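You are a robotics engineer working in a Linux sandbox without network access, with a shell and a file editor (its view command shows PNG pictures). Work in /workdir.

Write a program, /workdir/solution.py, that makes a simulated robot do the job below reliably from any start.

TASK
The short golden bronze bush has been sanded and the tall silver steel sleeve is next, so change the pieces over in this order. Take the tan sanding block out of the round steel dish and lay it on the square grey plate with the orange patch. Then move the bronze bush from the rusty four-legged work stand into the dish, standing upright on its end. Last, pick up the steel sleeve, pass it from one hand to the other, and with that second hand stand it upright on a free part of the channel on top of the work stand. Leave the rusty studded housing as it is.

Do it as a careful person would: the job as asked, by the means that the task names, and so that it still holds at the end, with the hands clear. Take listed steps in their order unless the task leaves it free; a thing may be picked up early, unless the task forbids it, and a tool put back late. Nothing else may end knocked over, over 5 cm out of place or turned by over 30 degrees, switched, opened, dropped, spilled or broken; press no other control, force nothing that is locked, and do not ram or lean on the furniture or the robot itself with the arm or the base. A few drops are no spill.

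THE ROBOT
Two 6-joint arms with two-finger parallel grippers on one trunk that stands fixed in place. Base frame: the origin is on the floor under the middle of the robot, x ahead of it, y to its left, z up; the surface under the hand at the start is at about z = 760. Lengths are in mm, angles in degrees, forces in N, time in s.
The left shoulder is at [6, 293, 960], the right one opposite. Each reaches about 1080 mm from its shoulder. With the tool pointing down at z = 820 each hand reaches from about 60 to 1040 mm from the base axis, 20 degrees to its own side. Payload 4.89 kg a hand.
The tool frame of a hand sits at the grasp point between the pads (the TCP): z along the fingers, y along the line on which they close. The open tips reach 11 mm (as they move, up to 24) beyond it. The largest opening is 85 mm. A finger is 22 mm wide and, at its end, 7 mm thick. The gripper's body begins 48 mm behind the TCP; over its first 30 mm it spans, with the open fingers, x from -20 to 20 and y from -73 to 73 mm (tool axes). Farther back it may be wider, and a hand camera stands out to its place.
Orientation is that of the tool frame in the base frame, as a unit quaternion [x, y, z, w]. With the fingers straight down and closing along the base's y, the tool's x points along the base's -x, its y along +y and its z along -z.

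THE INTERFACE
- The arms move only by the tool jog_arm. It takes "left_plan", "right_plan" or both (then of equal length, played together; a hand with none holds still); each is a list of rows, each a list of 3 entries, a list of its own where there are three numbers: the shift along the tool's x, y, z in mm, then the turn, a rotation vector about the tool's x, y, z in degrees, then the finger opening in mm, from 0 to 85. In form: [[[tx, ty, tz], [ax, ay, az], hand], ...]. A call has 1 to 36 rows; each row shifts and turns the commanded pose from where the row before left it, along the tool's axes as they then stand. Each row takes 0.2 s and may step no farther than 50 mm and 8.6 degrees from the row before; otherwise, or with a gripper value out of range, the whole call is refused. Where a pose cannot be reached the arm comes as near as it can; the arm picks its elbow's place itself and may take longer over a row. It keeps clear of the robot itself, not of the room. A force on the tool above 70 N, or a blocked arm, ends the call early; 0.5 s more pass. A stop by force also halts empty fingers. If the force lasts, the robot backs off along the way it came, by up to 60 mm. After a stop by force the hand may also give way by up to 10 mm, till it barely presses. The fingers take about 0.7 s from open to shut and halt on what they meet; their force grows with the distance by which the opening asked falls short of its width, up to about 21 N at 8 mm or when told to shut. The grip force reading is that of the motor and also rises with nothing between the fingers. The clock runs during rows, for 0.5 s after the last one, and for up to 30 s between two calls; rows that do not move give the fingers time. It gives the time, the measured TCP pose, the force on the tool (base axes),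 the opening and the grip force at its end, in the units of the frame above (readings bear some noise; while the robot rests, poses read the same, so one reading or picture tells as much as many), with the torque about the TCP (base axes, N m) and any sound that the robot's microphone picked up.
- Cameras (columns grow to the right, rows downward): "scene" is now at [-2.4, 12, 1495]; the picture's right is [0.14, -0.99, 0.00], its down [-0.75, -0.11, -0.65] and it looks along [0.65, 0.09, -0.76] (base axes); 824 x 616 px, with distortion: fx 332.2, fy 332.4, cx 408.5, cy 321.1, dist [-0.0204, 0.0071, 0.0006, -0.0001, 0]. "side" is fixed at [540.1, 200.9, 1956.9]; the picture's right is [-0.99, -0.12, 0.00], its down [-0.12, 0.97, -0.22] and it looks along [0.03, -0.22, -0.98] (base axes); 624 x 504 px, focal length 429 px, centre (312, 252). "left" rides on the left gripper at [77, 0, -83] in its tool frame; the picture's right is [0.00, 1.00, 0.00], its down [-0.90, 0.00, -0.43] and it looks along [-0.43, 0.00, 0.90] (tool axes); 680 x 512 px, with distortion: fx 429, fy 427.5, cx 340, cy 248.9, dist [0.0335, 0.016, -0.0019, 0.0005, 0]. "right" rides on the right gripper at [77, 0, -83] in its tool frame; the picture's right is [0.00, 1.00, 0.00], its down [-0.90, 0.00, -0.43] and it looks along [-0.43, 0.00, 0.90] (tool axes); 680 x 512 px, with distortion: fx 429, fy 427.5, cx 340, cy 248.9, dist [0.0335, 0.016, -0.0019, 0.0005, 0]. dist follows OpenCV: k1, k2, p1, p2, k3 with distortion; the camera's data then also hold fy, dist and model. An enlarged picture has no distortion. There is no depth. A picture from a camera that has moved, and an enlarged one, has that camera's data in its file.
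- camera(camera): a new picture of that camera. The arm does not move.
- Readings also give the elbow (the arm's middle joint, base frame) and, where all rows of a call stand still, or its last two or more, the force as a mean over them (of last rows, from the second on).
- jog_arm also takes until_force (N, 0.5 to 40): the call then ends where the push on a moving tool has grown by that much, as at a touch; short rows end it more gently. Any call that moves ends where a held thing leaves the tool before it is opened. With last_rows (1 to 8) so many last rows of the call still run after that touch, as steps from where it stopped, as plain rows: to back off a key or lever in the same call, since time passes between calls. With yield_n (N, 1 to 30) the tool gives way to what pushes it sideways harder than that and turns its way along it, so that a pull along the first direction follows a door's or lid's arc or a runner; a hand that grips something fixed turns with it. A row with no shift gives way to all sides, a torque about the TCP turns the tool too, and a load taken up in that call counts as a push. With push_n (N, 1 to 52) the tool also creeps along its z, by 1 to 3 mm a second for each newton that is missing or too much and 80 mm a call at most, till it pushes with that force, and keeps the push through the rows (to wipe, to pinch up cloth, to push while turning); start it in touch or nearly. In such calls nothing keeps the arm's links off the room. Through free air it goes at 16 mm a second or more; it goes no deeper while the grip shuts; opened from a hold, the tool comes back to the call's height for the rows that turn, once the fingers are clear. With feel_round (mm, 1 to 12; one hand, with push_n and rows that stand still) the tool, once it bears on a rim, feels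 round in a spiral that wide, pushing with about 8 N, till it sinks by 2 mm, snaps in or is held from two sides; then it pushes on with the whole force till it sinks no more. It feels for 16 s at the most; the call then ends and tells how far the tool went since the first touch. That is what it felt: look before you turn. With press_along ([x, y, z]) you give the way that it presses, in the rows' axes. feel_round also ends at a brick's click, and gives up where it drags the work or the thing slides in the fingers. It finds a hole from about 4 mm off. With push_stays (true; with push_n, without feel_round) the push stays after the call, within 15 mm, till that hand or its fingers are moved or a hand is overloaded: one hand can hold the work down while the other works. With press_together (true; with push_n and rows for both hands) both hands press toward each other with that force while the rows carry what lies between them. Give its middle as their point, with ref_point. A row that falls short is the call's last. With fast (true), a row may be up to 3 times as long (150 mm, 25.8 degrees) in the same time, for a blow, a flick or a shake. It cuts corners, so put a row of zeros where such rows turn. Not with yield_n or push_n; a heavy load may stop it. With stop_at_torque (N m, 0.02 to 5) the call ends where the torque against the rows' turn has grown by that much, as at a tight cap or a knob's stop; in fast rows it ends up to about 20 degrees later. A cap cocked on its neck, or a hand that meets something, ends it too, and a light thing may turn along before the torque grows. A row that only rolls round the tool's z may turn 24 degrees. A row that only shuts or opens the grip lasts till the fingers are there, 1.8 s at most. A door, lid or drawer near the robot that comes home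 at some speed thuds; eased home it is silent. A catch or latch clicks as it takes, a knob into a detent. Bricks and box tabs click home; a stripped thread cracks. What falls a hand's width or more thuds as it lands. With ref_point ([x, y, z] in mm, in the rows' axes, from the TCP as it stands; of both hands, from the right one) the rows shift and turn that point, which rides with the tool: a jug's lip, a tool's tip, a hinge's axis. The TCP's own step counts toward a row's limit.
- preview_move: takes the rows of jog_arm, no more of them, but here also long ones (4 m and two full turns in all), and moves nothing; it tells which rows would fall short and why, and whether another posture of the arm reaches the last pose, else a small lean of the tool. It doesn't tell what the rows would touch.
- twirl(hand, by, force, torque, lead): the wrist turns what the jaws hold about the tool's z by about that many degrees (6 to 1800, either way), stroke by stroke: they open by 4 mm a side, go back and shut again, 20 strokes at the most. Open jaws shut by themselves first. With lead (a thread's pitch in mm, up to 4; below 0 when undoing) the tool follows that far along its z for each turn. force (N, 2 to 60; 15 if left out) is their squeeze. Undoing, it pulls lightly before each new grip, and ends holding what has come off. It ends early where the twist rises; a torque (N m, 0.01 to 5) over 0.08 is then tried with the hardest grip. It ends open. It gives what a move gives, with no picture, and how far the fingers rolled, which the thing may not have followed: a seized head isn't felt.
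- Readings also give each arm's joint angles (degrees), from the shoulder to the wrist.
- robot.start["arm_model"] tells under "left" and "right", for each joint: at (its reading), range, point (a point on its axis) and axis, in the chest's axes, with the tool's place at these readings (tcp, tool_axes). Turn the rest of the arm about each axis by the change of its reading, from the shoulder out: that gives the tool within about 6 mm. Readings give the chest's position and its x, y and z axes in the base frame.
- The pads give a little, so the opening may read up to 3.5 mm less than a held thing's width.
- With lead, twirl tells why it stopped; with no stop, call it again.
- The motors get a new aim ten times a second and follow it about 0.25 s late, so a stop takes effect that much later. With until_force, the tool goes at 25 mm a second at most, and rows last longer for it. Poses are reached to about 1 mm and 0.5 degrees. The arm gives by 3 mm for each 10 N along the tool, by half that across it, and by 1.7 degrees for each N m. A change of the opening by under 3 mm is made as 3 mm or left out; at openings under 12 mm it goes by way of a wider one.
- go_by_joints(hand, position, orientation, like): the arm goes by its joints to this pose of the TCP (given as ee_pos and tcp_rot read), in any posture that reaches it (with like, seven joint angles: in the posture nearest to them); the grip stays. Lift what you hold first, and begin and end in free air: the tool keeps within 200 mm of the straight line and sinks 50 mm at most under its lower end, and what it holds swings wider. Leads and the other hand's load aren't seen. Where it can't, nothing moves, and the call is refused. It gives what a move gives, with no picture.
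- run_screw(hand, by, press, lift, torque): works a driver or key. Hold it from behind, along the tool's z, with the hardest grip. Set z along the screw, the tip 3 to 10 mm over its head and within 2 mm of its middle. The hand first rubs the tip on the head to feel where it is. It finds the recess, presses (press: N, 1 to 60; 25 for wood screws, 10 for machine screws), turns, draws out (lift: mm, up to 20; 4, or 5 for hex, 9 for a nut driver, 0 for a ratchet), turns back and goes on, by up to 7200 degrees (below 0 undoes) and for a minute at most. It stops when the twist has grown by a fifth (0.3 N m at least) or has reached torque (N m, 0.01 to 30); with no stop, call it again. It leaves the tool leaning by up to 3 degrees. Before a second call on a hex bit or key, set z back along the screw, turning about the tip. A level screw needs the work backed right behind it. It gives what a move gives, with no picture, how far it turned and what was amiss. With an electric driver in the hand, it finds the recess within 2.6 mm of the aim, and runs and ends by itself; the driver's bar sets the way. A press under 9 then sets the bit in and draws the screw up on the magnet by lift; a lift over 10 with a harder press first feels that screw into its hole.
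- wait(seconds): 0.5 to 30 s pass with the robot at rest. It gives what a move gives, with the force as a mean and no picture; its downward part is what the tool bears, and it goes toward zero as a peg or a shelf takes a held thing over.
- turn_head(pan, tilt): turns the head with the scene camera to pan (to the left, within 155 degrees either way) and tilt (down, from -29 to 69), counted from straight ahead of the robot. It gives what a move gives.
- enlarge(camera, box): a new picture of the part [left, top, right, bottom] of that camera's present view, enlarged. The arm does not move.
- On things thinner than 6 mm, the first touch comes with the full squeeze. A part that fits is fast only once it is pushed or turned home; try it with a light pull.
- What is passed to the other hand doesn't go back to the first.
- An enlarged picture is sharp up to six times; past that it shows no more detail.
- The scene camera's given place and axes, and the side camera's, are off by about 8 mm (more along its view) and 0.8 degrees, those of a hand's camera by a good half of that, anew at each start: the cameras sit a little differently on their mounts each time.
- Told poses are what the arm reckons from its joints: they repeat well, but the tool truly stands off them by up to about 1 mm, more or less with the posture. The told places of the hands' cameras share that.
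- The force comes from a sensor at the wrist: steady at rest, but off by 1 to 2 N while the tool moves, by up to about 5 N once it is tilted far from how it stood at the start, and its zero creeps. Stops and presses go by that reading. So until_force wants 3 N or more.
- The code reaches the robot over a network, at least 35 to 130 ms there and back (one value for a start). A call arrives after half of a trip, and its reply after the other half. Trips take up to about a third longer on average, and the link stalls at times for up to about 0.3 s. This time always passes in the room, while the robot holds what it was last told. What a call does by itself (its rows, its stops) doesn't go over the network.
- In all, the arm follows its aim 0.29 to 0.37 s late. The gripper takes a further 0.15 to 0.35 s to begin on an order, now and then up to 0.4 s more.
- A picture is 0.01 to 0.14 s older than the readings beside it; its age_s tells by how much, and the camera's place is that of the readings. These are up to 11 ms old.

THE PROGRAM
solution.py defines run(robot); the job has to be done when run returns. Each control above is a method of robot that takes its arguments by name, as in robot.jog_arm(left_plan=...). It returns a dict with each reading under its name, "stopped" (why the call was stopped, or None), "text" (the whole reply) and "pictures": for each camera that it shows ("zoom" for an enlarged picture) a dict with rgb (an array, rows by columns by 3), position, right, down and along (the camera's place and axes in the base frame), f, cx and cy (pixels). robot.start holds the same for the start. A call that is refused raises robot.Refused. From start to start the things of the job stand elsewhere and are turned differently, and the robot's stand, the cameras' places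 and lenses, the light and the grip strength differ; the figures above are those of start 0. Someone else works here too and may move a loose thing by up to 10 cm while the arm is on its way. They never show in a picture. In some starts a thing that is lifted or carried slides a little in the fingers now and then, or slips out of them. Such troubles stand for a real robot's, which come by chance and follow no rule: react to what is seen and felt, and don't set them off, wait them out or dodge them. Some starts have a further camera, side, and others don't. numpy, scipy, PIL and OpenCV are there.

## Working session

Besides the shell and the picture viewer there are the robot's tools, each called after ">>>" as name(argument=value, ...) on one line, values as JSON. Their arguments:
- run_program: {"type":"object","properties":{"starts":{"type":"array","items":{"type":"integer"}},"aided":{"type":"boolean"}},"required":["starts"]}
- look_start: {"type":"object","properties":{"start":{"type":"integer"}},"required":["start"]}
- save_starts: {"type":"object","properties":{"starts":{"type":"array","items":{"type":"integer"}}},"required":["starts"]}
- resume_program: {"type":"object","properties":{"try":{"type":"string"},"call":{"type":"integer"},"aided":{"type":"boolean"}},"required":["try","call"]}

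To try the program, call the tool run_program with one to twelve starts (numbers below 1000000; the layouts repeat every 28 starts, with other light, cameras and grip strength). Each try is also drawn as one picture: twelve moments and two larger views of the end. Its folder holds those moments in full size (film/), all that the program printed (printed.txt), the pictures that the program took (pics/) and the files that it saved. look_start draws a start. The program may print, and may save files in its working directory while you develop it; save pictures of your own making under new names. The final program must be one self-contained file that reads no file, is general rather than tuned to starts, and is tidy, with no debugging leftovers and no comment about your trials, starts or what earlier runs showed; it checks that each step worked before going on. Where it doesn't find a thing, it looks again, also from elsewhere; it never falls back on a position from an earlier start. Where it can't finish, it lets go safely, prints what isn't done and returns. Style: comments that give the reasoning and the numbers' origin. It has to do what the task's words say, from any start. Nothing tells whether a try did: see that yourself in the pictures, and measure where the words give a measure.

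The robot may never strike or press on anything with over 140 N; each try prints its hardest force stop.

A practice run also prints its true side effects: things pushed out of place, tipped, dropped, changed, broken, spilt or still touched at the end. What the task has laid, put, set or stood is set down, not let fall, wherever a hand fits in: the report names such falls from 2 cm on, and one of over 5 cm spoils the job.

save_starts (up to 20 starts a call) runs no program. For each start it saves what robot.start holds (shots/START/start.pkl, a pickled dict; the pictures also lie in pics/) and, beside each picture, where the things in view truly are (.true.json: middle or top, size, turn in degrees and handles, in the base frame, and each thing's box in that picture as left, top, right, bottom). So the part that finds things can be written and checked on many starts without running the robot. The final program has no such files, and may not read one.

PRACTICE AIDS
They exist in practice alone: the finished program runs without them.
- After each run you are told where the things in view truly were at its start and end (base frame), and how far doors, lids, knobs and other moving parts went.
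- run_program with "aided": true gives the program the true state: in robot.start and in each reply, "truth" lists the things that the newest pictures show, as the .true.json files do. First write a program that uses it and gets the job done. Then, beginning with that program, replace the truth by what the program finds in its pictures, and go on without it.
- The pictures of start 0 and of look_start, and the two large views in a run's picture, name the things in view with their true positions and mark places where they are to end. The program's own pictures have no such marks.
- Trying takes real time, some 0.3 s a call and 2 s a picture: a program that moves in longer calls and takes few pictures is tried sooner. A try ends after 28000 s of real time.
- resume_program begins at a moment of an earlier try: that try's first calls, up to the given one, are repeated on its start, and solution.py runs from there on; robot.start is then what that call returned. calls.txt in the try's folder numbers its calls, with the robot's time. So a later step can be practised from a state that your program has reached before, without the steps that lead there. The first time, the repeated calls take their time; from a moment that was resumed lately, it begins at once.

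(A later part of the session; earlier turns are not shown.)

```bash
cd /workdir && cat src/f_job.py; cat dbg.py build.sh lg.sh
```

```text
# ----------------------------------------------------------------------------------- the job

# Out of the head's sight of the bench, and well above all that stands on it.
PARKED = {"left": (450, 420, 1230, 0, 0), "right": (400, -300, 1230, 0, 0)}
# Views from 550 mm up that overlap three deep; the headings differ so that a camera's shift can
# be told from its turn. They are given for the left hand and mirrored for the right.
SURVEY = [(540, 340, 1200, 40, -20), (710, 330, 1190, 0, -5), (670, 130, 1190, -45, -15), (520, 140, 1200, -90, -25)]
# The sleeve weighs 12 N and hangs straight when held above its middle. The giver takes it 27 mm
# under its top; the taker comes in flatter, 51 mm lower. The bush's top 7 mm clear the low wall.
GIVER_HEIGHT, GIVER_TILT, TAKER_HEIGHT, TAKER_TILT = 58, 45, 7, 70
BUSH_HEIGHT, BUSH_TILT, BLOCK_TILT = 11, 35, -15
STEPS = {BLOCK: "lay the sanding block on the grey plate", BUSH: "stand the bronze bush in the dish",
         SLEEVE: "pass the steel sleeve from hand to hand and stand it on the channel"}


def attitudes(shape, tier):
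    """How a thing may be turned: as it should stand (tier 0), fallen over (1) or aslant (2).
    The turns are spaced so that its ends move by about 8 mm from one to the next."""
    if shape is STAND:  # its low wall faces the robot
        return [[turned(yaw) for yaw in range(-45, 46, 3)], [], []][tier]
    if shape is PLATE:
        return [[turned(yaw) for yaw in range(0, 90, 6)], [], []][tier]
    if shape is DISH:
        return [[np.eye(3)], [], []][tier]
    step = 15 if shape is BUSH else 6
    if shape is BLOCK:
        return [[turned(yaw) for yaw in range(0, 180, step)], [],
                [turned(yaw, *lean) for yaw in range(0, 360, 9) for lean in ((12, 0), (24, 0), (0, 15), (0, 30))]][tier]
    return [[np.eye(3)], [turned(yaw, 90) for yaw in range(0, 180, step)],
            [turned(yaw, lean) for lean in (20, 35, 50, 65, 78) for yaw in range(0, 360, step + 3)]][tier]


class Job:
    def __init__(self, robot):
        self.robot, self.readings = robot, dict(robot.start)
        self.left, self.right = self.arms = [Arm(robot, self.readings, name) for name in ("left", "right")]
        self.room = Room(self.arms)
        self.things = self.room.things
        self.mounts = {camera: np.zeros(6) for camera in ("left", "right", "scene")}
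        self.grips = {}         # by arm, the grip that it holds with
        self.set_down = set()   # what has been set down by hand and not been lifted since
        self.passed = False     # the left hand has had the sleeve from the right
        self.overview = None

    # Looking

    def view(self, camera, reply, key):
        self.readings.update(reply)
        hiding = np.vstack([arm.body() for arm in self.arms])
        return View(reply["pictures"][key], self.mounts[camera], hiding)

    def hand_view(self, arm):
        return self.view(arm.name, self.robot.camera(camera=arm.name), arm.name)

    def head_view(self, centre, reach):
        """The head's picture, enlarged to `reach` mm round a point."""
        pixel, depth = self.overview.project(np.array(centre, float))
        size = np.array(self.overview.free.shape[::-1])
        half = size / size[1] * np.clip(reach * self.overview.matrix[0, 0] / depth, size[1] / 12, size[1] / 2)
        middle = np.clip(pixel, half, size - half)
        box = [int(round(edge)) for edge in np.r_[middle - half, middle + half]]
        return self.view("scene", self.robot.enlarge(camera="scene", box=box), "zoom")

    def bench_views(self):
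        return [self.head_view((640, y, BENCH + 50), 330) for y in (230, -190)]

    def survey_views(self):
        """Views of the whole bench from each free hand, with the camera's name."""
        for arm in self.arms:
            if not arm.load:
                for pose in SURVEY:
                    self.travel(arm, np.array(pose, float) * (1, arm.side, 1, arm.side, 1))
                    yield arm.name, self.hand_view(arm)
                self.park(arm)

    def close_views(self, point, count=2):
        """Views of a point from 300 mm off, as steep as can be and at least 35 degrees apart."""
        arms = [arm for arm in self.arms if not arm.load]
        poses = poses_at(point, CAMERA_AT + 300 * CAMERA_AIM, range(-180, 180, 15), range(-25, 45, 10))
        aims = tool_axes(poses) @ CAMERA_AIM
        rays = np.insert(point - np.linspace(45, 260, 20)[:, None] * aims[:, None], 3, 0, axis=2)
        hidden = self.room.gaps(rays, without=STEPS).min(-1) < 8
        costs = [strain(arm, poses) + 40 * hidden + 0.3 * poses[:, 4] + 0.03 * np.abs(poses[:, 3])
                 + crowding(self.room.gaps(arm.balls(poses, gripper_balls(WIDEST, WIDEST))) - 30) for arm in arms]
        arm, cost = min(zip(arms, costs), key=lambda pair: np.sort(pair[1])[:10].mean())
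        for other in arms:
            if other is not arm:
                self.park(other)
        views = []
        while len(views) < count and cost.min() < BARRED:
            self.travel(arm, poses[cost.argmin()])
            views.append(self.hand_view(arm))
            cost = cost + 3 * np.maximum(35 - np.degrees(np.arccos(np.clip(aims @ aims[cost.argmin()], -1, 1))), 0)
        return views

    def footings(self, shape, around):
        """Middles of 140 mm tiles on which a thing may rest: everywhere, or just round a point."""
        floor = {STAND: CHANNEL_FLOOR, PLATE: PLATE_TOP, DISH: DISH_FLOOR}.get(shape, BENCH)
        tiles = [(x, y, floor) for x in np.arange(400, 1150, 140) for y in np.arange(-560, 600, 140)]
        if around is not None:
            tiles = [(*around[:2], floor)]
        if shape in STEPS:
            borne = [self.things[support].centre for support in (DISH, PLATE) if support in self.things]
            borne += [self.things[STAND].placed(shift) for shift in square(140, 140)]
            tiles += [tile for tile in borne if around is None or np.linalg.norm((tile - around)[:2]) < 130]
        return np.array(tiles, float)

    def guesses(self, views, shape, around=None):
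        """The likeliest places of a thing, the best first. Odd attitudes, which are many, are
        tried only while no plainer one convinces, and the oddest only round a point."""
        grain = 7 if shape is STAND else 4 if shape is BUSH else 5
        found = []
        for tier in range(2 if around is None else 3):
            seeds = [Thing(shape, spot, axes) for axes in attitudes(shape, tier) for spot in self.footings(shape, around)]
            if shape in STEPS:
                seeds = [seed.resting(seed.centre) for seed in seeds]
            hits = search(views[:3] if len(seeds) > 600 else views, seeds, square(70, grain), grain, keep=6)
            found += [self.settled(views, hit) for hit in hits]
            if shape in STEPS:  # it isn't inside the clutter or another thing
                found = [hit for hit in found if self.room.gaps(np.r_[hit.centre, 0][None], without=[shape]).min() > 4]
            if any(hit.score > SURE + 0.12 for hit in found):
                break
        return sorted(found, key=lambda hit: -hit.score)

    def settled(self, views, thing, grains=(3.0, 1.0)):
        """Refines a place as far as the views allow. One side tells where a thing rests and which
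        way it points; only views from two sides tell its height and its lean."""
        round_one = thing.shape is DISH or isinstance(thing.shape, Tube) and thing.lean() < 1
        plain = fit(views, thing, spins=() if round_one else [UP], grains=grains)
        sides = [unit(view.position - thing.centre) for view in views if plain.in_sight([view]) > 0.5]
        if thing.shape not in STEPS or plain.score < 0.2 or not any(a @ b < 0.92 for a in sides for b in sides):
            return plain
        free = fit(views, plain, np.eye(3), plain.axes.T[:3 if thing.shape is BLOCK else 2], (4.0, 2.0, 1.0))
        slight = abs(free.lean() - plain.lean()) < 6 and abs(free.centre[2] - plain.centre[2]) < 5
        return plain if slight and min(plain.lean(), 90 - plain.lean()) < 1 or free.score < plain.score + 0.02 else free

    def tracked(self, views, thing, reach=10):
        """The thing, if the views show it within `reach` of where it is thought to be."""
        grain = 2 if reach <= 10 else 4
        hit = search(views, [thing], square(reach, grain), grain)[0]
        seen = self.settled(views[:1], hit, (2.0, 0.7)) if len(views) == 1 else self.settled(views, hit)
        return seen if seen.score > SURE and np.linalg.norm(seen.centre - thing.centre) < reach + 5 else None

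    def locate(self, shape, views):
        """Finds a thing: in these views, else from near its last place, else in a new survey.
        A guess that few views bear out is first looked at from close by."""
        last = self.things.pop(shape, None)
        for source in range(3):
            if source == 1:
                views = self.close_views(last.centre, 3) if last else self.bench_views()
            elif source == 2:
                views = self.bench_views() + [view for _, view in self.survey_views()]
            guesses = self.guesses(views, shape, last.centre if last and source == 1 else None)
            for k, guess in enumerate(guesses[:4]):
                if guess.score < 0.2 or any(np.linalg.norm(guess.centre - g.centre) < 40 for g in guesses[:k]):
                    continue
                if guess.score < SURE + 0.08 or guess.in_sight(views) < 2.5:
                    self.things[shape] = guess  # the hand keeps off it while it looks
                    close = self.close_views(guess.centre) + [self.head_view(guess.centre, 160)]
                    del self.things[shape]
                    guess = next(iter(self.guesses(close, shape, guess.centre)), None)
                if guess and guess.score > SURE:
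                    self.things[shape] = guess
                    return
        raise Stuck(f"the {shape.name} is nowhere to be seen")

    def survey(self):
        """Calibrates the cameras, finds the things and maps the clutter."""
        self.readings.update(self.robot.turn_head(pan=0, tilt=45))  # it stays so, as calibrated
        for arm in self.arms:
            self.park(arm)
        self.overview = self.view("scene", self.robot.camera(camera="scene"), "scene")
        named = [("scene", view) for view in self.bench_views()] + list(self.survey_views())
        cameras, views = [name for name, _ in named], [view for _, view in named]
        self.mounts, agreeing = calibrate(views, cameras)
        if agreeing < 100:  # a sound survey has over a thousand
            raise Stuck("the cameras' views of the bench don't agree")
        for shape in (STAND, DISH, PLATE, SLEEVE):
            self.locate(shape, views)
        block = self.guesses(views, BLOCK, self.things[DISH].centre)
        if block and block[0].score > SURE:
            self.things[BLOCK] = block[0]
        else:
            self.locate(BLOCK, views)
        self.room.map_clutter(views)
        self.survey_stand()

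    def survey_stand(self):
        """The gaps in the channel are a finger wide, so it is measured from close by."""
        for count in (2, 4):
            stand = self.things[STAND]
            views = self.close_views(stand.placed(np.array([0, 20, 40.0])), count) + [self.head_view(stand.centre, 200)]
            stand = self.things[STAND] = fit(views, stand, spins=[UP])
            seeds = [Thing(HOUSING, stand.centre + HOUSING_TOP * UP, stand.axes @ turned(0, k * HOUSING_LEAN)) for k in (-1, 1)]
            housing = fit(views, search(views, seeds, square(CHANNEL_END, 3) * (0.25, 1, 0) @ stand.axes.T, 3)[0])
            if min(stand.score, housing.score) > SURE:
                self.things[HOUSING] = housing
                return self.locate(BUSH, views)
        raise Stuck("the channel and the housing can't be made out")

    def take_stock(self):
        """With the free hands out of the way, checks every loose thing and finds what has gone."""
        for arm in self.arms:
            if not arm.load:
                self.park(arm)
        views = self.bench_views()
        for shape in (DISH, PLATE, BLOCK, BUSH, SLEEVE):
            if not any(arm.load and arm.load.shape is shape for arm in self.arms):
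                thing = self.things.get(shape)
                seen = thing and (self.tracked(views, thing) or self.tracked([self.head_view(thing.centre, 140)], thing))
                if not seen:
                    self.locate(shape, views)
                elif np.linalg.norm(seen.centre - thing.centre) > 7:  # less may be the head's own error
                    self.things[shape] = seen

    # Moving

    def travel(self, arm, goal, cruise=0.0):
        own = gripper_balls(arm.width(), arm.width())
        if arm.load:
            own = np.vstack([own, arm.load.balls()])
        if arm.follow(self.room.route(arm, arm.pose(), goal, own, arm.load, cruise)):
            raise Setback(f"the {arm.name} arm met something on its way")

    def park(self, arm):
        goal = np.array(PARKED[arm.name], float)
        if np.abs(arm.pose() - goal).max() > 5:
            self.travel(arm, goal)
        if arm.opening != WIDEST:
            arm.fingers(WIDEST)

    def grasp(self, grip):
        """Comes to a thing in short guarded stages, sees after each that it is still there, and
        closes on it. No stage is long enough to push the sleeve over, should it have been moved."""
        arm, shape = grip.arm, grip.load.shape
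        self.travel(arm, backed(grip.pose, RUN_UP))
        if arm.opening != grip.opening:
            arm.fingers(grip.opening)
        pose, stages = grip.pose, (RUN_UP, 80, 52, 26, 0)
        try:
            for stage in stages:
                if stage < RUN_UP and arm.go(backed(pose, stage), 5, until_force=6):
                    self.room.failed.append(pose)
                    raise Setback(f"the {arm.name} hand touched something on its way to the {shape.name}")
                thing, view = self.things[shape], self.hand_view(arm)
                seen = self.tracked([view], thing)
                if not seen or stage < 50 and np.linalg.norm(seen.centre - thing.centre) > 5:
                    raise Setback(f"the {shape.name} isn't where it was")
                self.things[shape], axes = seen, seen.axes @ grip.load.axes.T
                if stage:
                    pose = pose_of(seen.centre - axes @ grip.load.centre, axes)
            arm.fingers(0)
            if not grip.width - 4 < arm.width() < grip.width + 6:  # the pads give by up to 3.5 mm
                self.room.failed.append(pose)
                arm.fingers(grip.opening)
                raise Setback(f"the {arm.name} hand got no proper hold of the {shape.name}")
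        except Setback:
            arm.go(backed(pose, RUN_UP), 10)
            raise
        arm.hold(self.things.pop(shape))
        arm.load.centre[1], arm.load_width = grip.load.centre[1], arm.width()  # the pads centre it
        self.grips[arm] = grip._replace(pose=pose, load=arm.load)
        self.set_down.discard(shape)

    def check_load(self, arm, views):
        """Measures how the load now sits: it may have slid down or swung between the pads."""
        held, (_, axes) = arm.held(), arm.frame()
        seeds = [Thing(held.shape, held.centre, Rotation.from_rotvec(angle * axes[:, 1], degrees=True).as_matrix() @ held.axes)
                 for angle in range(-24, 25, 4)]
        shifts = np.array([down * -UP + on * np.cross(axes[:, 1], UP) for down in range(-4, 33, 3) for on in range(-9, 10, 3)])
        seen = fit(views, search(views, seeds, shifts, 3)[0], axes.T[[0, 2]], [axes[:, 1]])
        if seen.score > max(SURE, held.scores(views, 2.0)[0] + 0.05):
            arm.hold(seen)
            self.grips[arm] = self.grips[arm]._replace(load=arm.load)

    def place_for(self, shape):
        if shape is BLOCK:
            return Place(PLATE, self.things[PLATE].centre, 28)
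        if shape is BUSH:
            return Place(DISH, self.things[DISH].centre, 50)  # 22 mm over the dish's rim
        stand = self.things[STAND]
        housing = stand.local(self.things[HOUSING].centre)[1]
        side = -np.copysign(1, housing)  # half way from the housing's flank to the farther end
        return Place(STAND, stand.placed(np.array([0, (housing + side * (55 + CHANNEL_END)) / 2, 0])), 40)

    def put(self, arm, place):
        """Carries the load to its place, checks both, and lowers it until it touches."""
        shape, loose = arm.load.shape, place.support in (DISH, PLATE)
        cost, pose = self.room.setting(self.grips[arm], place)
        if cost >= BARRED:
            place = self.room.spare_place(arm.held())
            pose, loose = self.room.setting(self.grips[arm], place)[1], False
        self.travel(arm, raised(pose, place.hover), min(place.spot[2], BENCH + 14) + place.hover)
        for height in (10, 0):
            views = [self.hand_view(arm), self.head_view(arm.held().centre, 190)]
            self.check_load(arm, views)
            if loose:
                support = self.tracked(views, self.things[place.support])
                if not support:
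                    arm.go(raised(arm.pose(), 60), 10)
                    self.travel(arm, self.room.setting(self.grips[arm], self.room.spare_place(arm.held()))[1]
                                + (0, 0, 60, 0, 0), BENCH + 60)
                    raise Setback(f"the {place.support.name} isn't where it was")
                place = place._replace(spot=support.centre)
            pose = self.room.poses_for(self.grips[arm], place.spot, [pose[3]])[0]
            if height:
                arm.go(np.r_[pose[:2], arm.pose()[2], pose[3:]], 8)
                if arm.go(raised(pose, height), 5, until_force=4):
                    break
        touched = arm.go(raised(pose, -12), 2, until_force=4)
        if not touched or arm.held().foot() > place.spot[2] + 12:
            self.room.failed.append(pose)
            arm.go(raised(arm.pose(), 30), 6)
            raise Setback(f"the {shape.name} didn't come to rest at the right height")
        self.release(arm, place.spot[2])
        self.set_down.add(shape)

    def release(self, arm, floor):
        """Opens the hand on a load that rests on the level `floor`, and draws back."""
        thing, grip = arm.held(), self.grips.pop(arm)
        lean = 90 if thing.lean() > 45 else 0
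        flat = turned(bearing(thing.axes[:, 2 if lean else 0]), lean)
        self.things[thing.shape] = Thing(thing.shape, thing.centre, flat).resting(np.r_[thing.centre[:2], floor])
        arm.load = None
        arm.fingers(grip.opening)
        arm.go(backed(arm.pose(), 25), 5)
        arm.go(backed(arm.pose(), RUN_UP - 25), 15)

    def fetch(self, shape, arms, height, tilt):
        """Picks a thing up and puts it in its place or, if no grip serves for both, in the open."""
        holder = next((arm for arm in arms if arm.load), None)
        if holder:
            return self.put(holder, self.place_for(shape))
        thing = self.things[shape]
        grips = [grip for arm in arms for grip in self.room.grips(arm, thing, height, tilt)[:60]]
        self.carry_out(grips, [(0, self.place_for(shape)), (50, self.room.spare_place(thing))])

    def carry_out(self, grips, places):
        """Does the cheapest of these grips and places; each place comes with a surcharge."""
        plans = [(grip.cost + self.room.setting(grip, place)[0] + surcharge, grip, place)
                 for grip in grips for surcharge, place in places
                 if place.support is None or upright_tilt(grip.load) is not None]
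        cost, grip, place = min(plans, key=lambda plan: plan[0], default=(BARRED, None, None))
        if cost >= BARRED:
            raise Stuck("no hand can get a grip of the next thing where it lies")
        self.grasp(grip)
        self.put(grip.arm, place)

    def hand_over(self):
        """The right hand picks the sleeve up and gives it to the left, which reaches the channel."""
        giver, taker, goal = self.right, self.left, self.place_for(SLEEVE).spot
        meet = taker, TAKER_TILT, GIVER_HEIGHT - TAKER_HEIGHT, goal
        if not giver.load:
            sleeve = self.things[SLEEVE]
            grips = self.room.grips(giver, sleeve, GIVER_HEIGHT, GIVER_TILT) if sleeve.lean() < 6 else []
            grips = [grip for grip in grips if 35 <= grip.pose[4] <= 55]
            if not grips:  # it lies, or stands out of reach: first stand it up in the open
                grips = [grip._replace(cost=grip.cost + 30 * (arm is taker))
                         for arm in self.arms for grip in self.room.grips(arm, sleeve, GIVER_HEIGHT, GIVER_TILT)[:60]]
                return self.carry_out(grips, [(0, self.room.spare_place(sleeve))])
            grip = min(grips, key=lambda grip: grip.cost + 0.1 * abs(wrapped(grip.pose[3] - 70)))
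            cost, pose = self.room.meeting(grip, *meet)
            if cost < BARRED:
                self.grasp(grip)
        else:
            cost, pose = self.room.meeting(self.grips[giver], *meet)
        if cost >= BARRED:
            raise Stuck("there is no room for the hands to meet")
        self.travel(giver, pose, BENCH + 40)
        self.check_load(giver, [self.hand_view(giver), self.head_view(giver.held().centre, 160)])
        sleeve = self.things[SLEEVE] = giver.held()
        try:
            height = giver.frame()[0][2] - sleeve.centre[2] - GIVER_HEIGHT + TAKER_HEIGHT
            grips = [grip for grip in self.room.grips(taker, sleeve, height, TAKER_TILT) if grip.pose[4] >= 60]
            if not grips:
                self.put(giver, self.room.spare_place(sleeve))
                raise Setback("the left hand has no room beside the right one")
            self.grasp(grips[0])
        finally:
            if giver.load:
                self.things.pop(SLEEVE, None)
        giver.load = None
        giver.fingers(WIDEST)
        giver.go(backed(giver.pose(), RUN_UP), 15)
        taker.fingers(0)  # a Setback, unless it still has the sleeve
        self.passed = True
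        self.park(giver)
        self.check_load(taker, [self.hand_view(taker), self.head_view(taker.held().centre, 160)])
        self.put(taker, self.place_for(SLEEVE))

    def after_slip(self, arm):
        """Lets the thing come to rest, rises clear of it, and notes where to look for it first."""
        thing, arm.load = arm.held(), None
        self.readings.update(self.robot.wait(seconds=3))
        arm.go(raised(backed(arm.pose(), 40), 60), 10, until_force=10)
        below = np.arange(thing.foot(), BENCH - 10, -5.0)
        column = np.c_[np.tile(thing.centre[:2], (len(below), 1)), below, np.zeros(len(below))]
        floor = below[np.argmax(self.room.gaps(column[:, None]).min(-1) < 4)]
        self.things[thing.shape] = thing.resting(np.r_[thing.centre[:2], floor])

    # The order of work

    def done(self, shape):
        """Whether a thing was set down by hand and now stands or lies flat, well within its place."""
        if shape not in self.set_down or shape not in self.things or shape is SLEEVE and not self.passed:
            return False
        thing, place = self.things[shape], self.place_for(shape)
        off = thing.resting(place.spot).centre - thing.centre
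        return thing.lean() < 6 and abs(off[2]) < 6 and np.hypot(*off[:2]) < 28

    def work(self):
        self.survey()
        for _ in range(30):
            try:
                self.take_stock()
                held = [arm.load.shape for arm in self.arms if arm.load]
                shape = next(iter(held + [shape for shape in STEPS if not self.done(shape)]), None)
                if shape is None:
                    return
                if shape is BLOCK:
                    self.fetch(BLOCK, self.arms, 0, BLOCK_TILT)
                elif shape is BUSH:
                    self.fetch(BUSH, self.arms, BUSH_HEIGHT, BUSH_TILT)
                elif self.passed or self.left.load:  # what was passed doesn't go back
                    self.fetch(SLEEVE, [self.left], TAKER_HEIGHT, TAKER_TILT)
                else:
                    self.hand_over()
            except Setback as setback:
                print(f"Trying again: {setback}.")
                if isinstance(setback, Slipped):
                    self.after_slip(setback.arm)
        raise Stuck("too many tries went wrong")

    def leave(self):
        """Sets down whatever a hand still holds, and takes both hands clear."""
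        for arm in self.arms:
            try:
                if arm.load:
                    arm.go(raised(arm.pose(), BENCH - 10 - arm.held().foot()), 3, until_force=4)
                    self.release(arm, arm.held().foot())
                self.park(arm)
            except (Setback, self.robot.Refused) as why:
                print(f"The {arm.name} hand stays where it is: {why}.")


def run(robot):
    job = Job(robot)
    try:
        job.work()
        print("Done: the block is on the plate, the bush in the dish and the sleeve on the channel.")
    except (Stuck, Setback, robot.Refused) as why:
        print(f"Can't finish: {why}.")
        for shape, step in STEPS.items():
            if not job.done(shape):
                print(f"Not done: {step}.")
    job.leave()


# ---- development logging (not part of the final program)
import time as _time, pickle as _pickle, traceback as _tb
np.set_printoptions(precision=1, suppress=True, linewidth=200)
_LOG = open('log.txt', 'w')
_J = []
def _l(*a):
    print(f"[{_J[0].readings['time_s']:6.1f}]" if _J else '', *a, file=_LOG, flush=True)
def _t(t):
    return 'None' if t is None else f"{t.shape.name.split()[-1]}{t.centre} lean{t.lean():.0f} yaw{bearing(t.axes[:, 2 if t.lean() > 6 and t.shape is not BLOCK else 0]):.0f} s{t.score:.2f}"
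def _wrap(cls, name, show):
    f = getattr(cls, name)
    def g(self, *a, **k):
        t = _time.process_time()
        try:
            r = f(self, *a, **k)
        except Exception as e:
            _l(name, 'RAISED', repr(e)); raise
        s = show(self, r, *a, **k)
        if s: _l(name, s, f'({_time.process_time() - t:.1f}s)' if _time.process_time() - t > 1 else '')
        return r
    setattr(cls, name, g)
_n = [0]
def _view(s, r, cam, reply, key):
    _n[0] += 1
    _pickle.dump(dict(key=key, cam=cam, pos=r.told[0], hiding=np.vstack([a.body() for a in s.arms]), time=s.readings['time_s']), _VF); _VF.flush()
_VF = open('views.pkl', 'wb')
_wrap(Job, 'view', _view)
_wrap(Job, 'guesses', lambda s, r, v, sh, around=None: f"{len(v)}v {around} " + ' | '.join(_t(t) for t in r[:3]))
_settled = Job.settled
def _s2(self, *a, **k):
    _last[0] = _settled(self, *a, **k); return _last[0]
_last = [None]
Job.settled = _s2
_wrap(Job, 'tracked', lambda s, r, v, t, reach=10: f"{len(v)}v {'OK' if r else 'NO'} {_t(_last[0])} d{_last[0].centre - t.centre} vis{t.in_sight(v):.1f}")
_wrap(Job, 'check_load', lambda s, r, arm, v: f"{_t(arm.held())} in tool {arm.load.centre} s{arm.held().scores(v, 2.0)[0]:.2f}")
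_wrap(Job, 'survey_stand', lambda s, r: f"{_t(s.things[STAND])} {_t(s.things[HOUSING])} mounts {s.mounts}")
_wrap(Room, 'map_clutter', lambda s, r, v: (_pickle.dump((s.clutter[:, :, ::2].astype(np.float16), s.bare), open('clutter.pkl', 'wb')), 'ok')[1])
_wrap(Room, 'grips', lambda s, r, arm, *a: f"{arm.name} {len(r)} " + ' | '.join(f"{g.cost:.0f} {g.pose[3:]} o{g.opening:.0f}" for g in r[:3]))
_wrap(Room, 'meeting', lambda s, r, *a: f"{r}")
_wrap(Room, 'route', lambda s, r, arm, a, b, own, load=None, cruise=0: f"{arm.name} {len(r)} rows to {b} gap {s.gaps(arm.balls(r, own), arm, [load.shape] if load else []).min(-1)[::max(1, len(r) // 8)].round()}" + (f" via {r[::max(1, len(r) // 6), :3].round().astype(int).tolist()}" if load else ''))
_wrap(Arm, 'jog', lambda s, r, rows, **k: f"{s.name} {len(rows)} {s.pose()} w{s.width():.1f} F{np.array(s.readings[s.name + '_ft_force'])} {(s.readings['stopped'] or '')[:60]}")
_g = Job.grasp
def _g2(self, grip):
    _l('GRASP', grip.arm.name, grip.load.shape.name, f'{grip.cost:.0f}', grip.pose, grip.opening, grip.width); return _g(self, grip)
Job.grasp = _g2
_i = Job.__init__
def _i2(self, robot):
    _i(self, robot); _J.append(self)
Job.__init__ = _i2
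#!/bin/sh
cd /workdir; cat src/*.py > solution.py
[ "$1" = final ] || cat dbg.py $1 >> solution.py
python -m pyflakes solution.py 2>/dev/null; python -c "import ast;ast.parse(open('solution.py').read())"
#!/bin/sh
# lg.sh RUN [from-time] : compact log
awk -v t=${2:-0} '{s=$0; sub(/^\[ */,"",s); if (s+0>=t) print}' /workdir/runs/$1/log.txt | grep -v -E "${3:-route (left|right) [0-9]+ rows to \[ *4[05]0\.}" | sed 's/  */ /g; s/\[ /[/g' | cut -c1-${4:-260}
```

>>> run_program(starts=[0,1,2,7,10])

```text
start 0: the program ran to its end; ended at 395 s after 231 calls; force stops 0; side effects: none; picture: runs/013_start0/film.png
truly, at the start (base frame, mm): sanding block middle [580.0, 0.0, 793.0], turned -90.0 degrees; motor base plate middle [506.0, -276.0, 767.0], turned -103.0 degrees; bronze bush middle [933.0, 107.0, 990.0], turned -90.0 degrees; nut dish top [580.0, 0.0, 774.0], turned -90.0 degrees; shaft sleeve middle [464.0, 401.0, 845.0], turned 177.0 degrees; work stand channel top [951.0, 40.0, 965.0], turned -75.0 degrees
truly, at the end (base frame, mm): sanding block middle [506.0, -273.0, 789.0], turned -90.0 degrees; motor base plate middle [506.0, -276.0, 767.0], turned -103.0 degrees; bronze bush middle [580.0, 1.0, 799.0], turned -89.0 degrees; nut dish top [580.0, 0.0, 774.0], turned -90.0 degrees; shaft sleeve middle [932.0, 110.0, 1050.0], turned -155.0 degrees; work stand channel top [951.0, 40.0, 965.0], turned -75.0 degrees; lattice gate middle [577.0, -686.0, 1183.0], turned to 0.0 degrees (shut 32.0, open -35.0); slatted gate leaf middle [464.0, -741.0, 1186.0], turned to 0.0 degrees (shut 0.0, open 170.0)
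truly, parts that move: lattice gate turns from 32 (shut) to -35 (open) degrees: 0 at the start, 0 to 0 on the way, 0 at the end; slatted gate leaf turns from 0 (shut) to 170 (open) degrees: 0 at the start, 0 to 0 on the way, 0 at the end
Trying again: the steel sleeve isn't where it was.
Trying again: the steel sleeve isn't where it was.
Trying again: the steel sleeve slipped out of the left hand.
Trying again: the steel sleeve isn't where it was.
Trying again: the steel sleeve isn't where it was.
Trying again: the steel sleeve isn't where it was.
Trying again: the steel sleeve isn't where it was.
Done: the block is on the plate, the bush in the dish and the sleeve on the channel.

start 1: the program ran to its end; ended at 244 s after 140 calls; force stops 0; side effects: none; picture: runs/013_start1/film.png
truly, at the start (base frame, mm): sanding block middle [580.0, 100.0, 793.0], turned -90.0 degrees; motor base plate middle [556.0, -262.0, 767.0], turned -80.0 degrees; bronze bush middle [933.0, 207.0, 990.0], turned -90.0 degrees; nut dish top [580.0, 100.0, 774.0], turned -90.0 degrees; shaft sleeve middle [471.0, 292.0, 845.0], turned 112.0 degrees
truly, at the end (base frame, mm): sanding block middle [556.0, -261.0, 789.0], turned -90.0 degrees; motor base plate middle [556.0, -262.0, 767.0], turned -80.0 degrees; bronze bush middle [580.0, 101.0, 799.0], turned -89.0 degrees; nut dish top [582.0, 100.0, 774.0], turned -89.0 degrees; shaft sleeve middle [932.0, 211.0, 1050.0], turned -173.0 degrees; work stand channel top [951.0, 140.0, 965.0], turned -75.0 degrees; lattice gate middle [576.0, -586.0, 1183.0], turned to 0.0 degrees (shut 32.0, open -35.0); slatted gate leaf middle [464.0, -641.0, 1186.0], turned to 0.0 degrees (shut 0.0, open 170.0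)
truly, parts that move: lattice gate turns from 32 (shut) to -35 (open) degrees: 0 at the start, 0 to 0 on the way, 0 at the end; slatted gate leaf turns from 0 (shut) to 170 (open) degrees: 0 at the start, 0 to 0 on the way, 0 at the end
Trying again: the sanding block isn't where it was.
Done: the block is on the plate, the bush in the dish and the sleeve on the channel.

start 2: the program ran to its end; ended at 631 s after 388 calls; force stops 0; side effects: none; picture: runs/013_start2/film.png
truly, at the start (base frame, mm): sanding block middle [580.0, 50.0, 793.0], turned -90.0 degrees; motor base plate middle [542.0, -311.0, 767.0], turned 72.0 degrees; bronze bush middle [933.0, 157.0, 990.0], turned -90.0 degrees; nut dish top [580.0, 50.0, 774.0], turned -90.0 degrees; shaft sleeve middle [489.0, 174.0, 845.0], turned -63.0 degrees; work stand channel top [951.0, 90.0, 965.0], turned -75.0 degrees; lattice gate middle [576.0, -636.0, 1183.0], turned to 0.0 degrees (shut 32.0, open -35.0)
truly, at the end (base frame, mm): sanding block middle [541.0, -307.0, 789.0], turned -90.0 degrees; motor base plate middle [542.0, -311.0, 767.0], turned 72.0 degrees; bronze bush middle [580.0, 49.0, 799.0], turned -19.0 degrees; nut dish top [580.0, 50.0, 774.0], turned -90.0 degrees; shaft sleeve middle [931.0, 159.0, 1051.0], turned -23.0 degrees; work stand channel top [951.0, 90.0, 965.0], turned -75.0 degrees; lattice gate middle [576.0, -636.0, 1183.0], turned to 0.0 degrees (shut 32.0, open -35.0); slatted gate leaf middle [464.0, -691.0, 1186.0], turned to 0.0 degrees (shut 0.0, open 170.0)
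truly, parts that move: lattice gate turns from 32 (shut) to -35 (open) degrees: 0 at the start, 0 to 0 on the way, 0 at the end; slatted gate leaf turns from 0 (shut) to 170 (open) degrees: 0 at the start, 0 to 0 on the way, 0 at the end
Trying again: the grey plate isn't where it was.
Trying again: the sanding block slipped out of the right hand.
Trying again: the steel sleeve slipped out of the right hand.
Trying again: the steel sleeve isn't where it was.
Trying again: the steel sleeve isn't where it was.
Trying again: the steel sleeve isn't where it was.
Trying again: the steel sleeve isn't where it was.
Trying again: the steel sleeve isn't where it was.
Trying again: the steel sleeve isn't where it was.
Trying again: the steel sleeve isn't where it was.
Trying again: the steel sleeve isn't where it was.
Trying again: the steel sleeve isn't where it was.
Trying again: the steel sleeve isn't where it was.
Trying again: the steel sleeve isn't where it was.
Trying again: the steel sleeve isn't where it was.
Trying again: the steel sleeve isn't where it was.
Done: the block is on the plate, the bush in the dish and the sleeve on the channel.

start 7: the program ran to its end; ended at 464 s after 298 calls; force stops 0; side effects: none; picture: runs/013_start7/film.png
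truly, at the start (base frame, mm): sanding block middle [580.0, 50.0, 793.0], turned -90.0 degrees; motor base plate middle [546.0, -125.0, 767.0], turned 85.0 degrees; bronze bush middle [933.0, 157.0, 990.0], turned -90.0 degrees; nut dish top [580.0, 50.0, 774.0], turned -90.0 degrees; shaft sleeve middle [422.0, 207.0, 845.0], turned -175.0 degrees
truly, at the end (base frame, mm): sanding block middle [544.0, -129.0, 789.0], turned -90.0 degrees; motor base plate middle [546.0, -125.0, 767.0], turned 85.0 degrees; bronze bush middle [581.0, 50.0, 799.0], turned -170.0 degrees; nut dish top [580.0, 50.0, 774.0], turned -90.0 degrees; shaft sleeve middle [928.0, 161.0, 1051.0], turned -142.0 degrees; lattice gate middle [577.0, -636.0, 1183.0], turned to 0.0 degrees (shut 32.0, open -35.0); slatted gate leaf middle [464.0, -691.0, 1186.0], turned to 0.0 degrees (shut 0.0, open 170.0)
truly, parts that move: lattice gate turns from 32 (shut) to -35 (open) degrees: 0 at the start, 0 to 0 on the way, 0 at the end; slatted gate leaf turns from 0 (shut) to 170 (open) degrees: 0 at the start, 0 to 0 on the way, 0 at the end
Trying again: the grey plate isn't where it was.
Trying again: the grey plate isn't where it was.
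Trying again: the steel sleeve isn't where it was.
Trying again: the steel sleeve isn't where it was.
Trying again: the steel sleeve isn't where it was.
Trying again: the steel sleeve isn't where it was.
Trying again: the steel sleeve isn't where it was.
Trying again: the steel sleeve isn't where it was.
Trying again: the steel sleeve isn't where it was.
Trying again: the steel sleeve isn't where it was.
Trying again: the left arm met something on its way.
Trying again: the steel sleeve slipped out of the right hand.
Trying again: the steel sleeve isn't where it was.
Done: the block is on the plate, the bush in the dish and the sleeve on the channel.

start 10: the program ran to its end; ended at 328 s after 191 calls; force stops 0; side effects: none; picture: runs/013_start10/film.png
truly, at the start (base frame, mm): sanding block middle [580.0, 0.0, 793.0], turned -90.0 degrees; motor base plate middle [511.0, -328.0, 767.0], turned -118.0 degrees; bronze bush middle [933.0, 107.0, 990.0], turned -90.0 degrees; nut dish top [580.0, 0.0, 774.0], turned -90.0 degrees; shaft sleeve middle [404.0, 348.0, 845.0], turned 88.0 degrees
truly, at the end (base frame, mm): sanding block middle [511.0, -327.0, 789.0], turned -90.0 degrees; motor base plate middle [511.0, -328.0, 767.0], turned -118.0 degrees; bronze bush middle [580.0, 1.0, 799.0], turned -131.0 degrees; nut dish top [581.0, 0.0, 774.0], turned -90.0 degrees; shaft sleeve middle [930.0, 110.0, 1050.0], turned 105.0 degrees; work stand channel top [951.0, 40.0, 965.0], turned -75.0 degrees; lattice gate middle [576.0, -686.0, 1183.0], turned to 0.0 degrees (shut 32.0, open -35.0); slatted gate leaf middle [464.0, -741.0, 1186.0], turned to 0.0 degrees (shut 0.0, open 170.0)
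truly, parts that move: lattice gate turns from 32 (shut) to -35 (open) degrees: 0 at the start, 0 to 0 on the way, 0 at the end; slatted gate leaf turns from 0 (shut) to 170 (open) degrees: 0 at the start, 0 to 0 on the way, 0 at the end
Trying again: the bronze bush slipped out of the left hand.
Trying again: the steel sleeve slipped out of the left hand.
Trying again: the steel sleeve isn't where it was.
Done: the block is on the plate, the bush in the dish and the sleeve on the channel.
```

```bash
cd /workdir && ls runs | tail -8 && for s in 0 1 2 7 10; do echo "== $s"; grep -E "NO |RAISED|GRASP" runs/013_start$s/log.txt | sed 's/  */ /g; s/\[ /[/g' | cut -c1-170; done
```

```text
010_start8
011_start5
012_start5
013_start0
013_start1
013_start10
013_start2
013_start7
== 0
[87.0] GRASP right sanding block 44 [580.1 -0.1 801.5 90. 0. ] 85 62
[125.8] GRASP left bronze bush 57 [928.2 108.2 1008.3 -10. 25. ] 75.0 49.0
[169.3] GRASP right steel sleeve 4 [461.5 394.5 908.7 70. 45. ] 85.0 40
[190.8] GRASP left steel sleeve 55 [683.3 151.1 906.1 -60. 60. ] 85.0 40
[211.1] GRASP left steel sleeve 56 [682.8 154.2 908.1 -60. 60. ] 85.0 40
[231.2] GRASP left steel sleeve 56 [682.8 154.3 908. -60. 60. ] 85.0 40
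[260.3] jog RAISED Slipped('the steel sleeve slipped out of the left hand')
[273.4] GRASP left steel sleeve 9 [724.5 146.2 851.4 -20. 65. ] 85.0 40
[293.6] GRASP left steel sleeve 9 [718.2 146.1 851.4 -20. 65. ] 85.0 40
[314.3] GRASP left steel sleeve 9 [717.7 145.9 851.4 -20. 65. ] 85.0 40
[334.7] GRASP left steel sleeve 9 [718.1 145.6 851.4 -20. 65. ] 85.0 40
[355.5] GRASP left steel sleeve 9 [717.8 145.7 851.4 -20. 65. ] 85.0 40
[394.5] tracked 2v NO sleeve[939.8 110.8 1050. ] lean0 yaw30 s0.10 d[8.8 1.1 0. ] vis0.5 
== 1
[71.6] GRASP right sanding block 56 [580.9 100.3 799. 90. 0. ] 85 62
[85.7] tracked 1v NO block[582. 102.9 789. ] lean0 yaw89 s0.35 d[-0.5 4.8 0. ] vis1.0 
[91.9] GRASP right sanding block 56 [582.5 98.1 799. 90.2 0. ] 85 62
[132.1] GRASP left bronze bush 46 [931.1 208.8 1008.5 -10. 20. ] 75.0 49.0
[174.8] GRASP right steel sleeve 6 [468.6 286.9 908.7 70. 45. ] 85.0 40
[196.2] GRASP left steel sleeve 48 [755.1 66.5 905.8 -60. 60. ] 85.0 40
[243.2] tracked 2v NO sleeve[935.9 211.6 1050. ] lean0 yaw75 s0.17 d[4.2 1.4 0. ] vis0.6 
== 2
[71.3] GRASP right sanding block 56 [579.3 50.7 799. 90. 0. ] 85 62
[97.8] tracked 2v NO plate[539.9 -315.2 774. ] lean0 yaw72 s0.35 d[-1. -4.7 0. ] vis2.0 
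[105.0] jog RAISED Slipped('the sanding block slipped out of the right hand')
[118.5] tracked 2v NO block[507.9 -258.2 790.3] lean0 yaw107 s0.10 d[-18.5 -9.6 0. ] vis1.0 
[118.5] tracked 1v NO block[517.9 -262.3 790.3] lean0 yaw95 s0.08 d[-8.6 -13.7 0. ] vis1.0 
[136.4] GRASP right sanding block 38 [505.7 -159.7 785. 89.1 0. ] 85 62
[173.9] GRASP left bronze bush 55 [927.5 158.4 1008.3 -10. 25. ] 65.0 49.0
[218.4] GRASP right steel sleeve 6 [485.7 168.5 908.7 70. 45. ] 85.0 40
[240.0] jog RAISED Slipped('the steel sleeve slipped out of the right hand')
[253.9] tracked 2v NO sleeve[753.6 18.7 845.1] lean1 yaw20 s0.04 d[-3.8 -4.4 0. ] vis2.0 
[253.9] tracked 1v NO sleeve[751.3 18.5 845.1] lean1 yaw20 s0.05 d[-6.1 -4.6 0. ] vis1.0 
[263.9] GRASP right steel sleeve 12 [720.4 89.5 906.8 100. 45. ] 85.0 40
[290.6] GRASP left steel sleeve 62 [755.3 23.5 905.3 -70. 65. ] 85.0 40
[312.2] GRASP left steel sleeve 63 [755.7 22.9 906. -70. 65. ] 85.0 40
[333.2] GRASP left steel sleeve 63 [754.8 23.3 905. -70. 65. ] 85.0 40
[354.5] GRASP left steel sleeve 64 [756. 22.8 905.3 -70. 65. ] 85.0 40
[379.1] GRASP left steel sleeve 61 [754.9 22.4 905.2 -70. 65. ] 85.0 40
[401.4] GRASP left steel sleeve 64 [755.6 24.2 904.7 -70. 65. ] 85.0 40
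[426.2] GRASP left steel sleeve 63 [755.3 23.1 905.4 -70. 65. ] 85.0 40
[450.0] GRASP left steel sleeve 63 [755.4 23. 905.4 -70. 65. ] 85.0 40
[471.7] GRASP left steel sleeve 63 [756.2 23.2 904.8 -70. 65. ] 85.0 40
[493.2] GRASP left steel sleeve 62 [755.2 23.1 904.9 -70. 65. ] 85.0 40
[514.4] GRASP left steel sleeve 59 [754.9 22.7 904.9 -70. 65. ] 85.0 40
[535.7] GRASP left steel sleeve 63 [755.3 22.4 904.8 -70. 65. ] 85.0 40
[556.9] GRASP left steel sleeve 64 [755.8 23.1 905.7 -70. 65. ] 85.0 40
[580.7] GRASP left steel sleeve 61 [755.5 23. 905.2 -70. 65. ] 85.0 40
[630.5] tracked 2v NO sleeve[941.7 161.3 1050. ] lean0 yaw24 s0.24 d[11.9 2. 0. ] vis0.6 
== 7
[71.1] GRASP right sanding block 56 [579.4 50.6 799. 90. 0. ] 85 62
[96.5] tracked 2v NO plate[544.2 -129.9 774. ] lean0 yaw85 s0.33 d[-0.8 -5.7 0. ] vis2.0 
[107.1] tracked 2v NO plate[544. -131.7 774. ] lean0 yaw85 s0.35 d[-0.9 -7.5 0. ] vis2.0 
[131.7] GRASP left bronze bush 56 [927.2 157.4 1008.3 -10. 25. ] 65.0 49.0
[177.0] GRASP right steel sleeve 8 [421.8 200.8 908.7 100. 45. ] 85.0 40
[199.0] GRASP left steel sleeve 58 [707.2 150.2 906.6 -60. 60. ] 85.0 40
[219.3] GRASP left steel sleeve 56 [706.9 154.3 908.9 -60. 60. ] 85.0 40
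[239.1] GRASP left steel sleeve 56 [706.7 154. 908.8 -60. 60. ] 85.0 40
[258.9] GRASP left steel sleeve 56 [706.4 154. 908.8 -60. 60. ] 85.0 40
[279.0] GRASP left steel sleeve 56 [706.4 154. 908.8 -60. 60. ] 85.0 40
[298.9] GRASP left steel sleeve 56 [706.4 154.1 908.4 -60. 60. ] 85.0 40
[318.6] GRASP left steel sleeve 56 [706.4 154. 908.4 -60. 60. ] 85.0 40
[338.8] GRASP left steel sleeve 57 [706.8 154. 908.9 -60. 60. ] 85.0 40
[359.8] jog RAISED Slipped('the steel sleeve slipped out of the right hand')
[374.6] GRASP right steel sleeve 7 [707.8 142.5 908.5 70. 45. ] 85.0 40
[395.2] GRASP left steel sleeve 68 [755.5 20.1 906.4 -70. 65. ] 85.0 40
[416.7] GRASP left steel sleeve 64 [751.1 18.6 906.1 -20. 75. ] 85.0 40
[463.6] tracked 2v NO sleeve[939.8 163.7 1050. ] lean0 yaw35 s0.23 d[9.7 4.6 0. ] vis0.6 
== 10
[72.4] GRASP right sanding block 43 [580.6 0.3 801.7 89.9 0. ] 85 62
[110.5] GRASP left bronze bush 52 [930.6 109.4 1008.3 -10. 25. ] 75.0 49.0
[135.3] jog RAISED Slipped('the bronze bush slipped out of the left hand')
[148.6] tracked 2v NO bush[891.7 89.5 993.7] lean0 yaw-5 s0.21 d[-11.2 -8.9 0. ] vis2.0 
[148.6] tracked 1v NO bush[889.7 89.5 993.7] lean0 yaw-5 s0.18 d[-13.3 -9. 0. ] vis1.0 
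[155.5] GRASP left bronze bush 57 [932.8 107.6 1007.9 -10. 30. ] 65.0 49.0
[196.9] GRASP right steel sleeve 7 [401.8 343.7 909.1 70. 40. ] 85.0 40
[217.6] GRASP left steel sleeve 54 [680.6 146.7 906.3 -40. 75. ] 85.0 40
[246.4] jog RAISED Slipped('the steel sleeve slipped out of the left hand')
[260.8] tracked 2v NO sleeve[788.6 130.7 843.5] lean0 yaw48 s0.17 d[-11.6 3.5 0. ] vis2.0 
[260.8] tracked 1v NO sleeve[799.2 132. 843.5] lean0 yaw48 s0.17 d[-1. 4.8 0. ] vis1.0 
[272.2] GRASP left steel sleeve 9 [751.3 136.8 855.4 -20. 65. ] 85.0 40
[291.0] GRASP left steel sleeve 9 [755. 133. 855.4 -10. 65. ] 85.0 40
[327.4] tracked 2v NO sleeve[942.7 112. 1050. ] lean0 yaw-30 s0.26 d[10.2 1.4 0. ] vis0.6 
```

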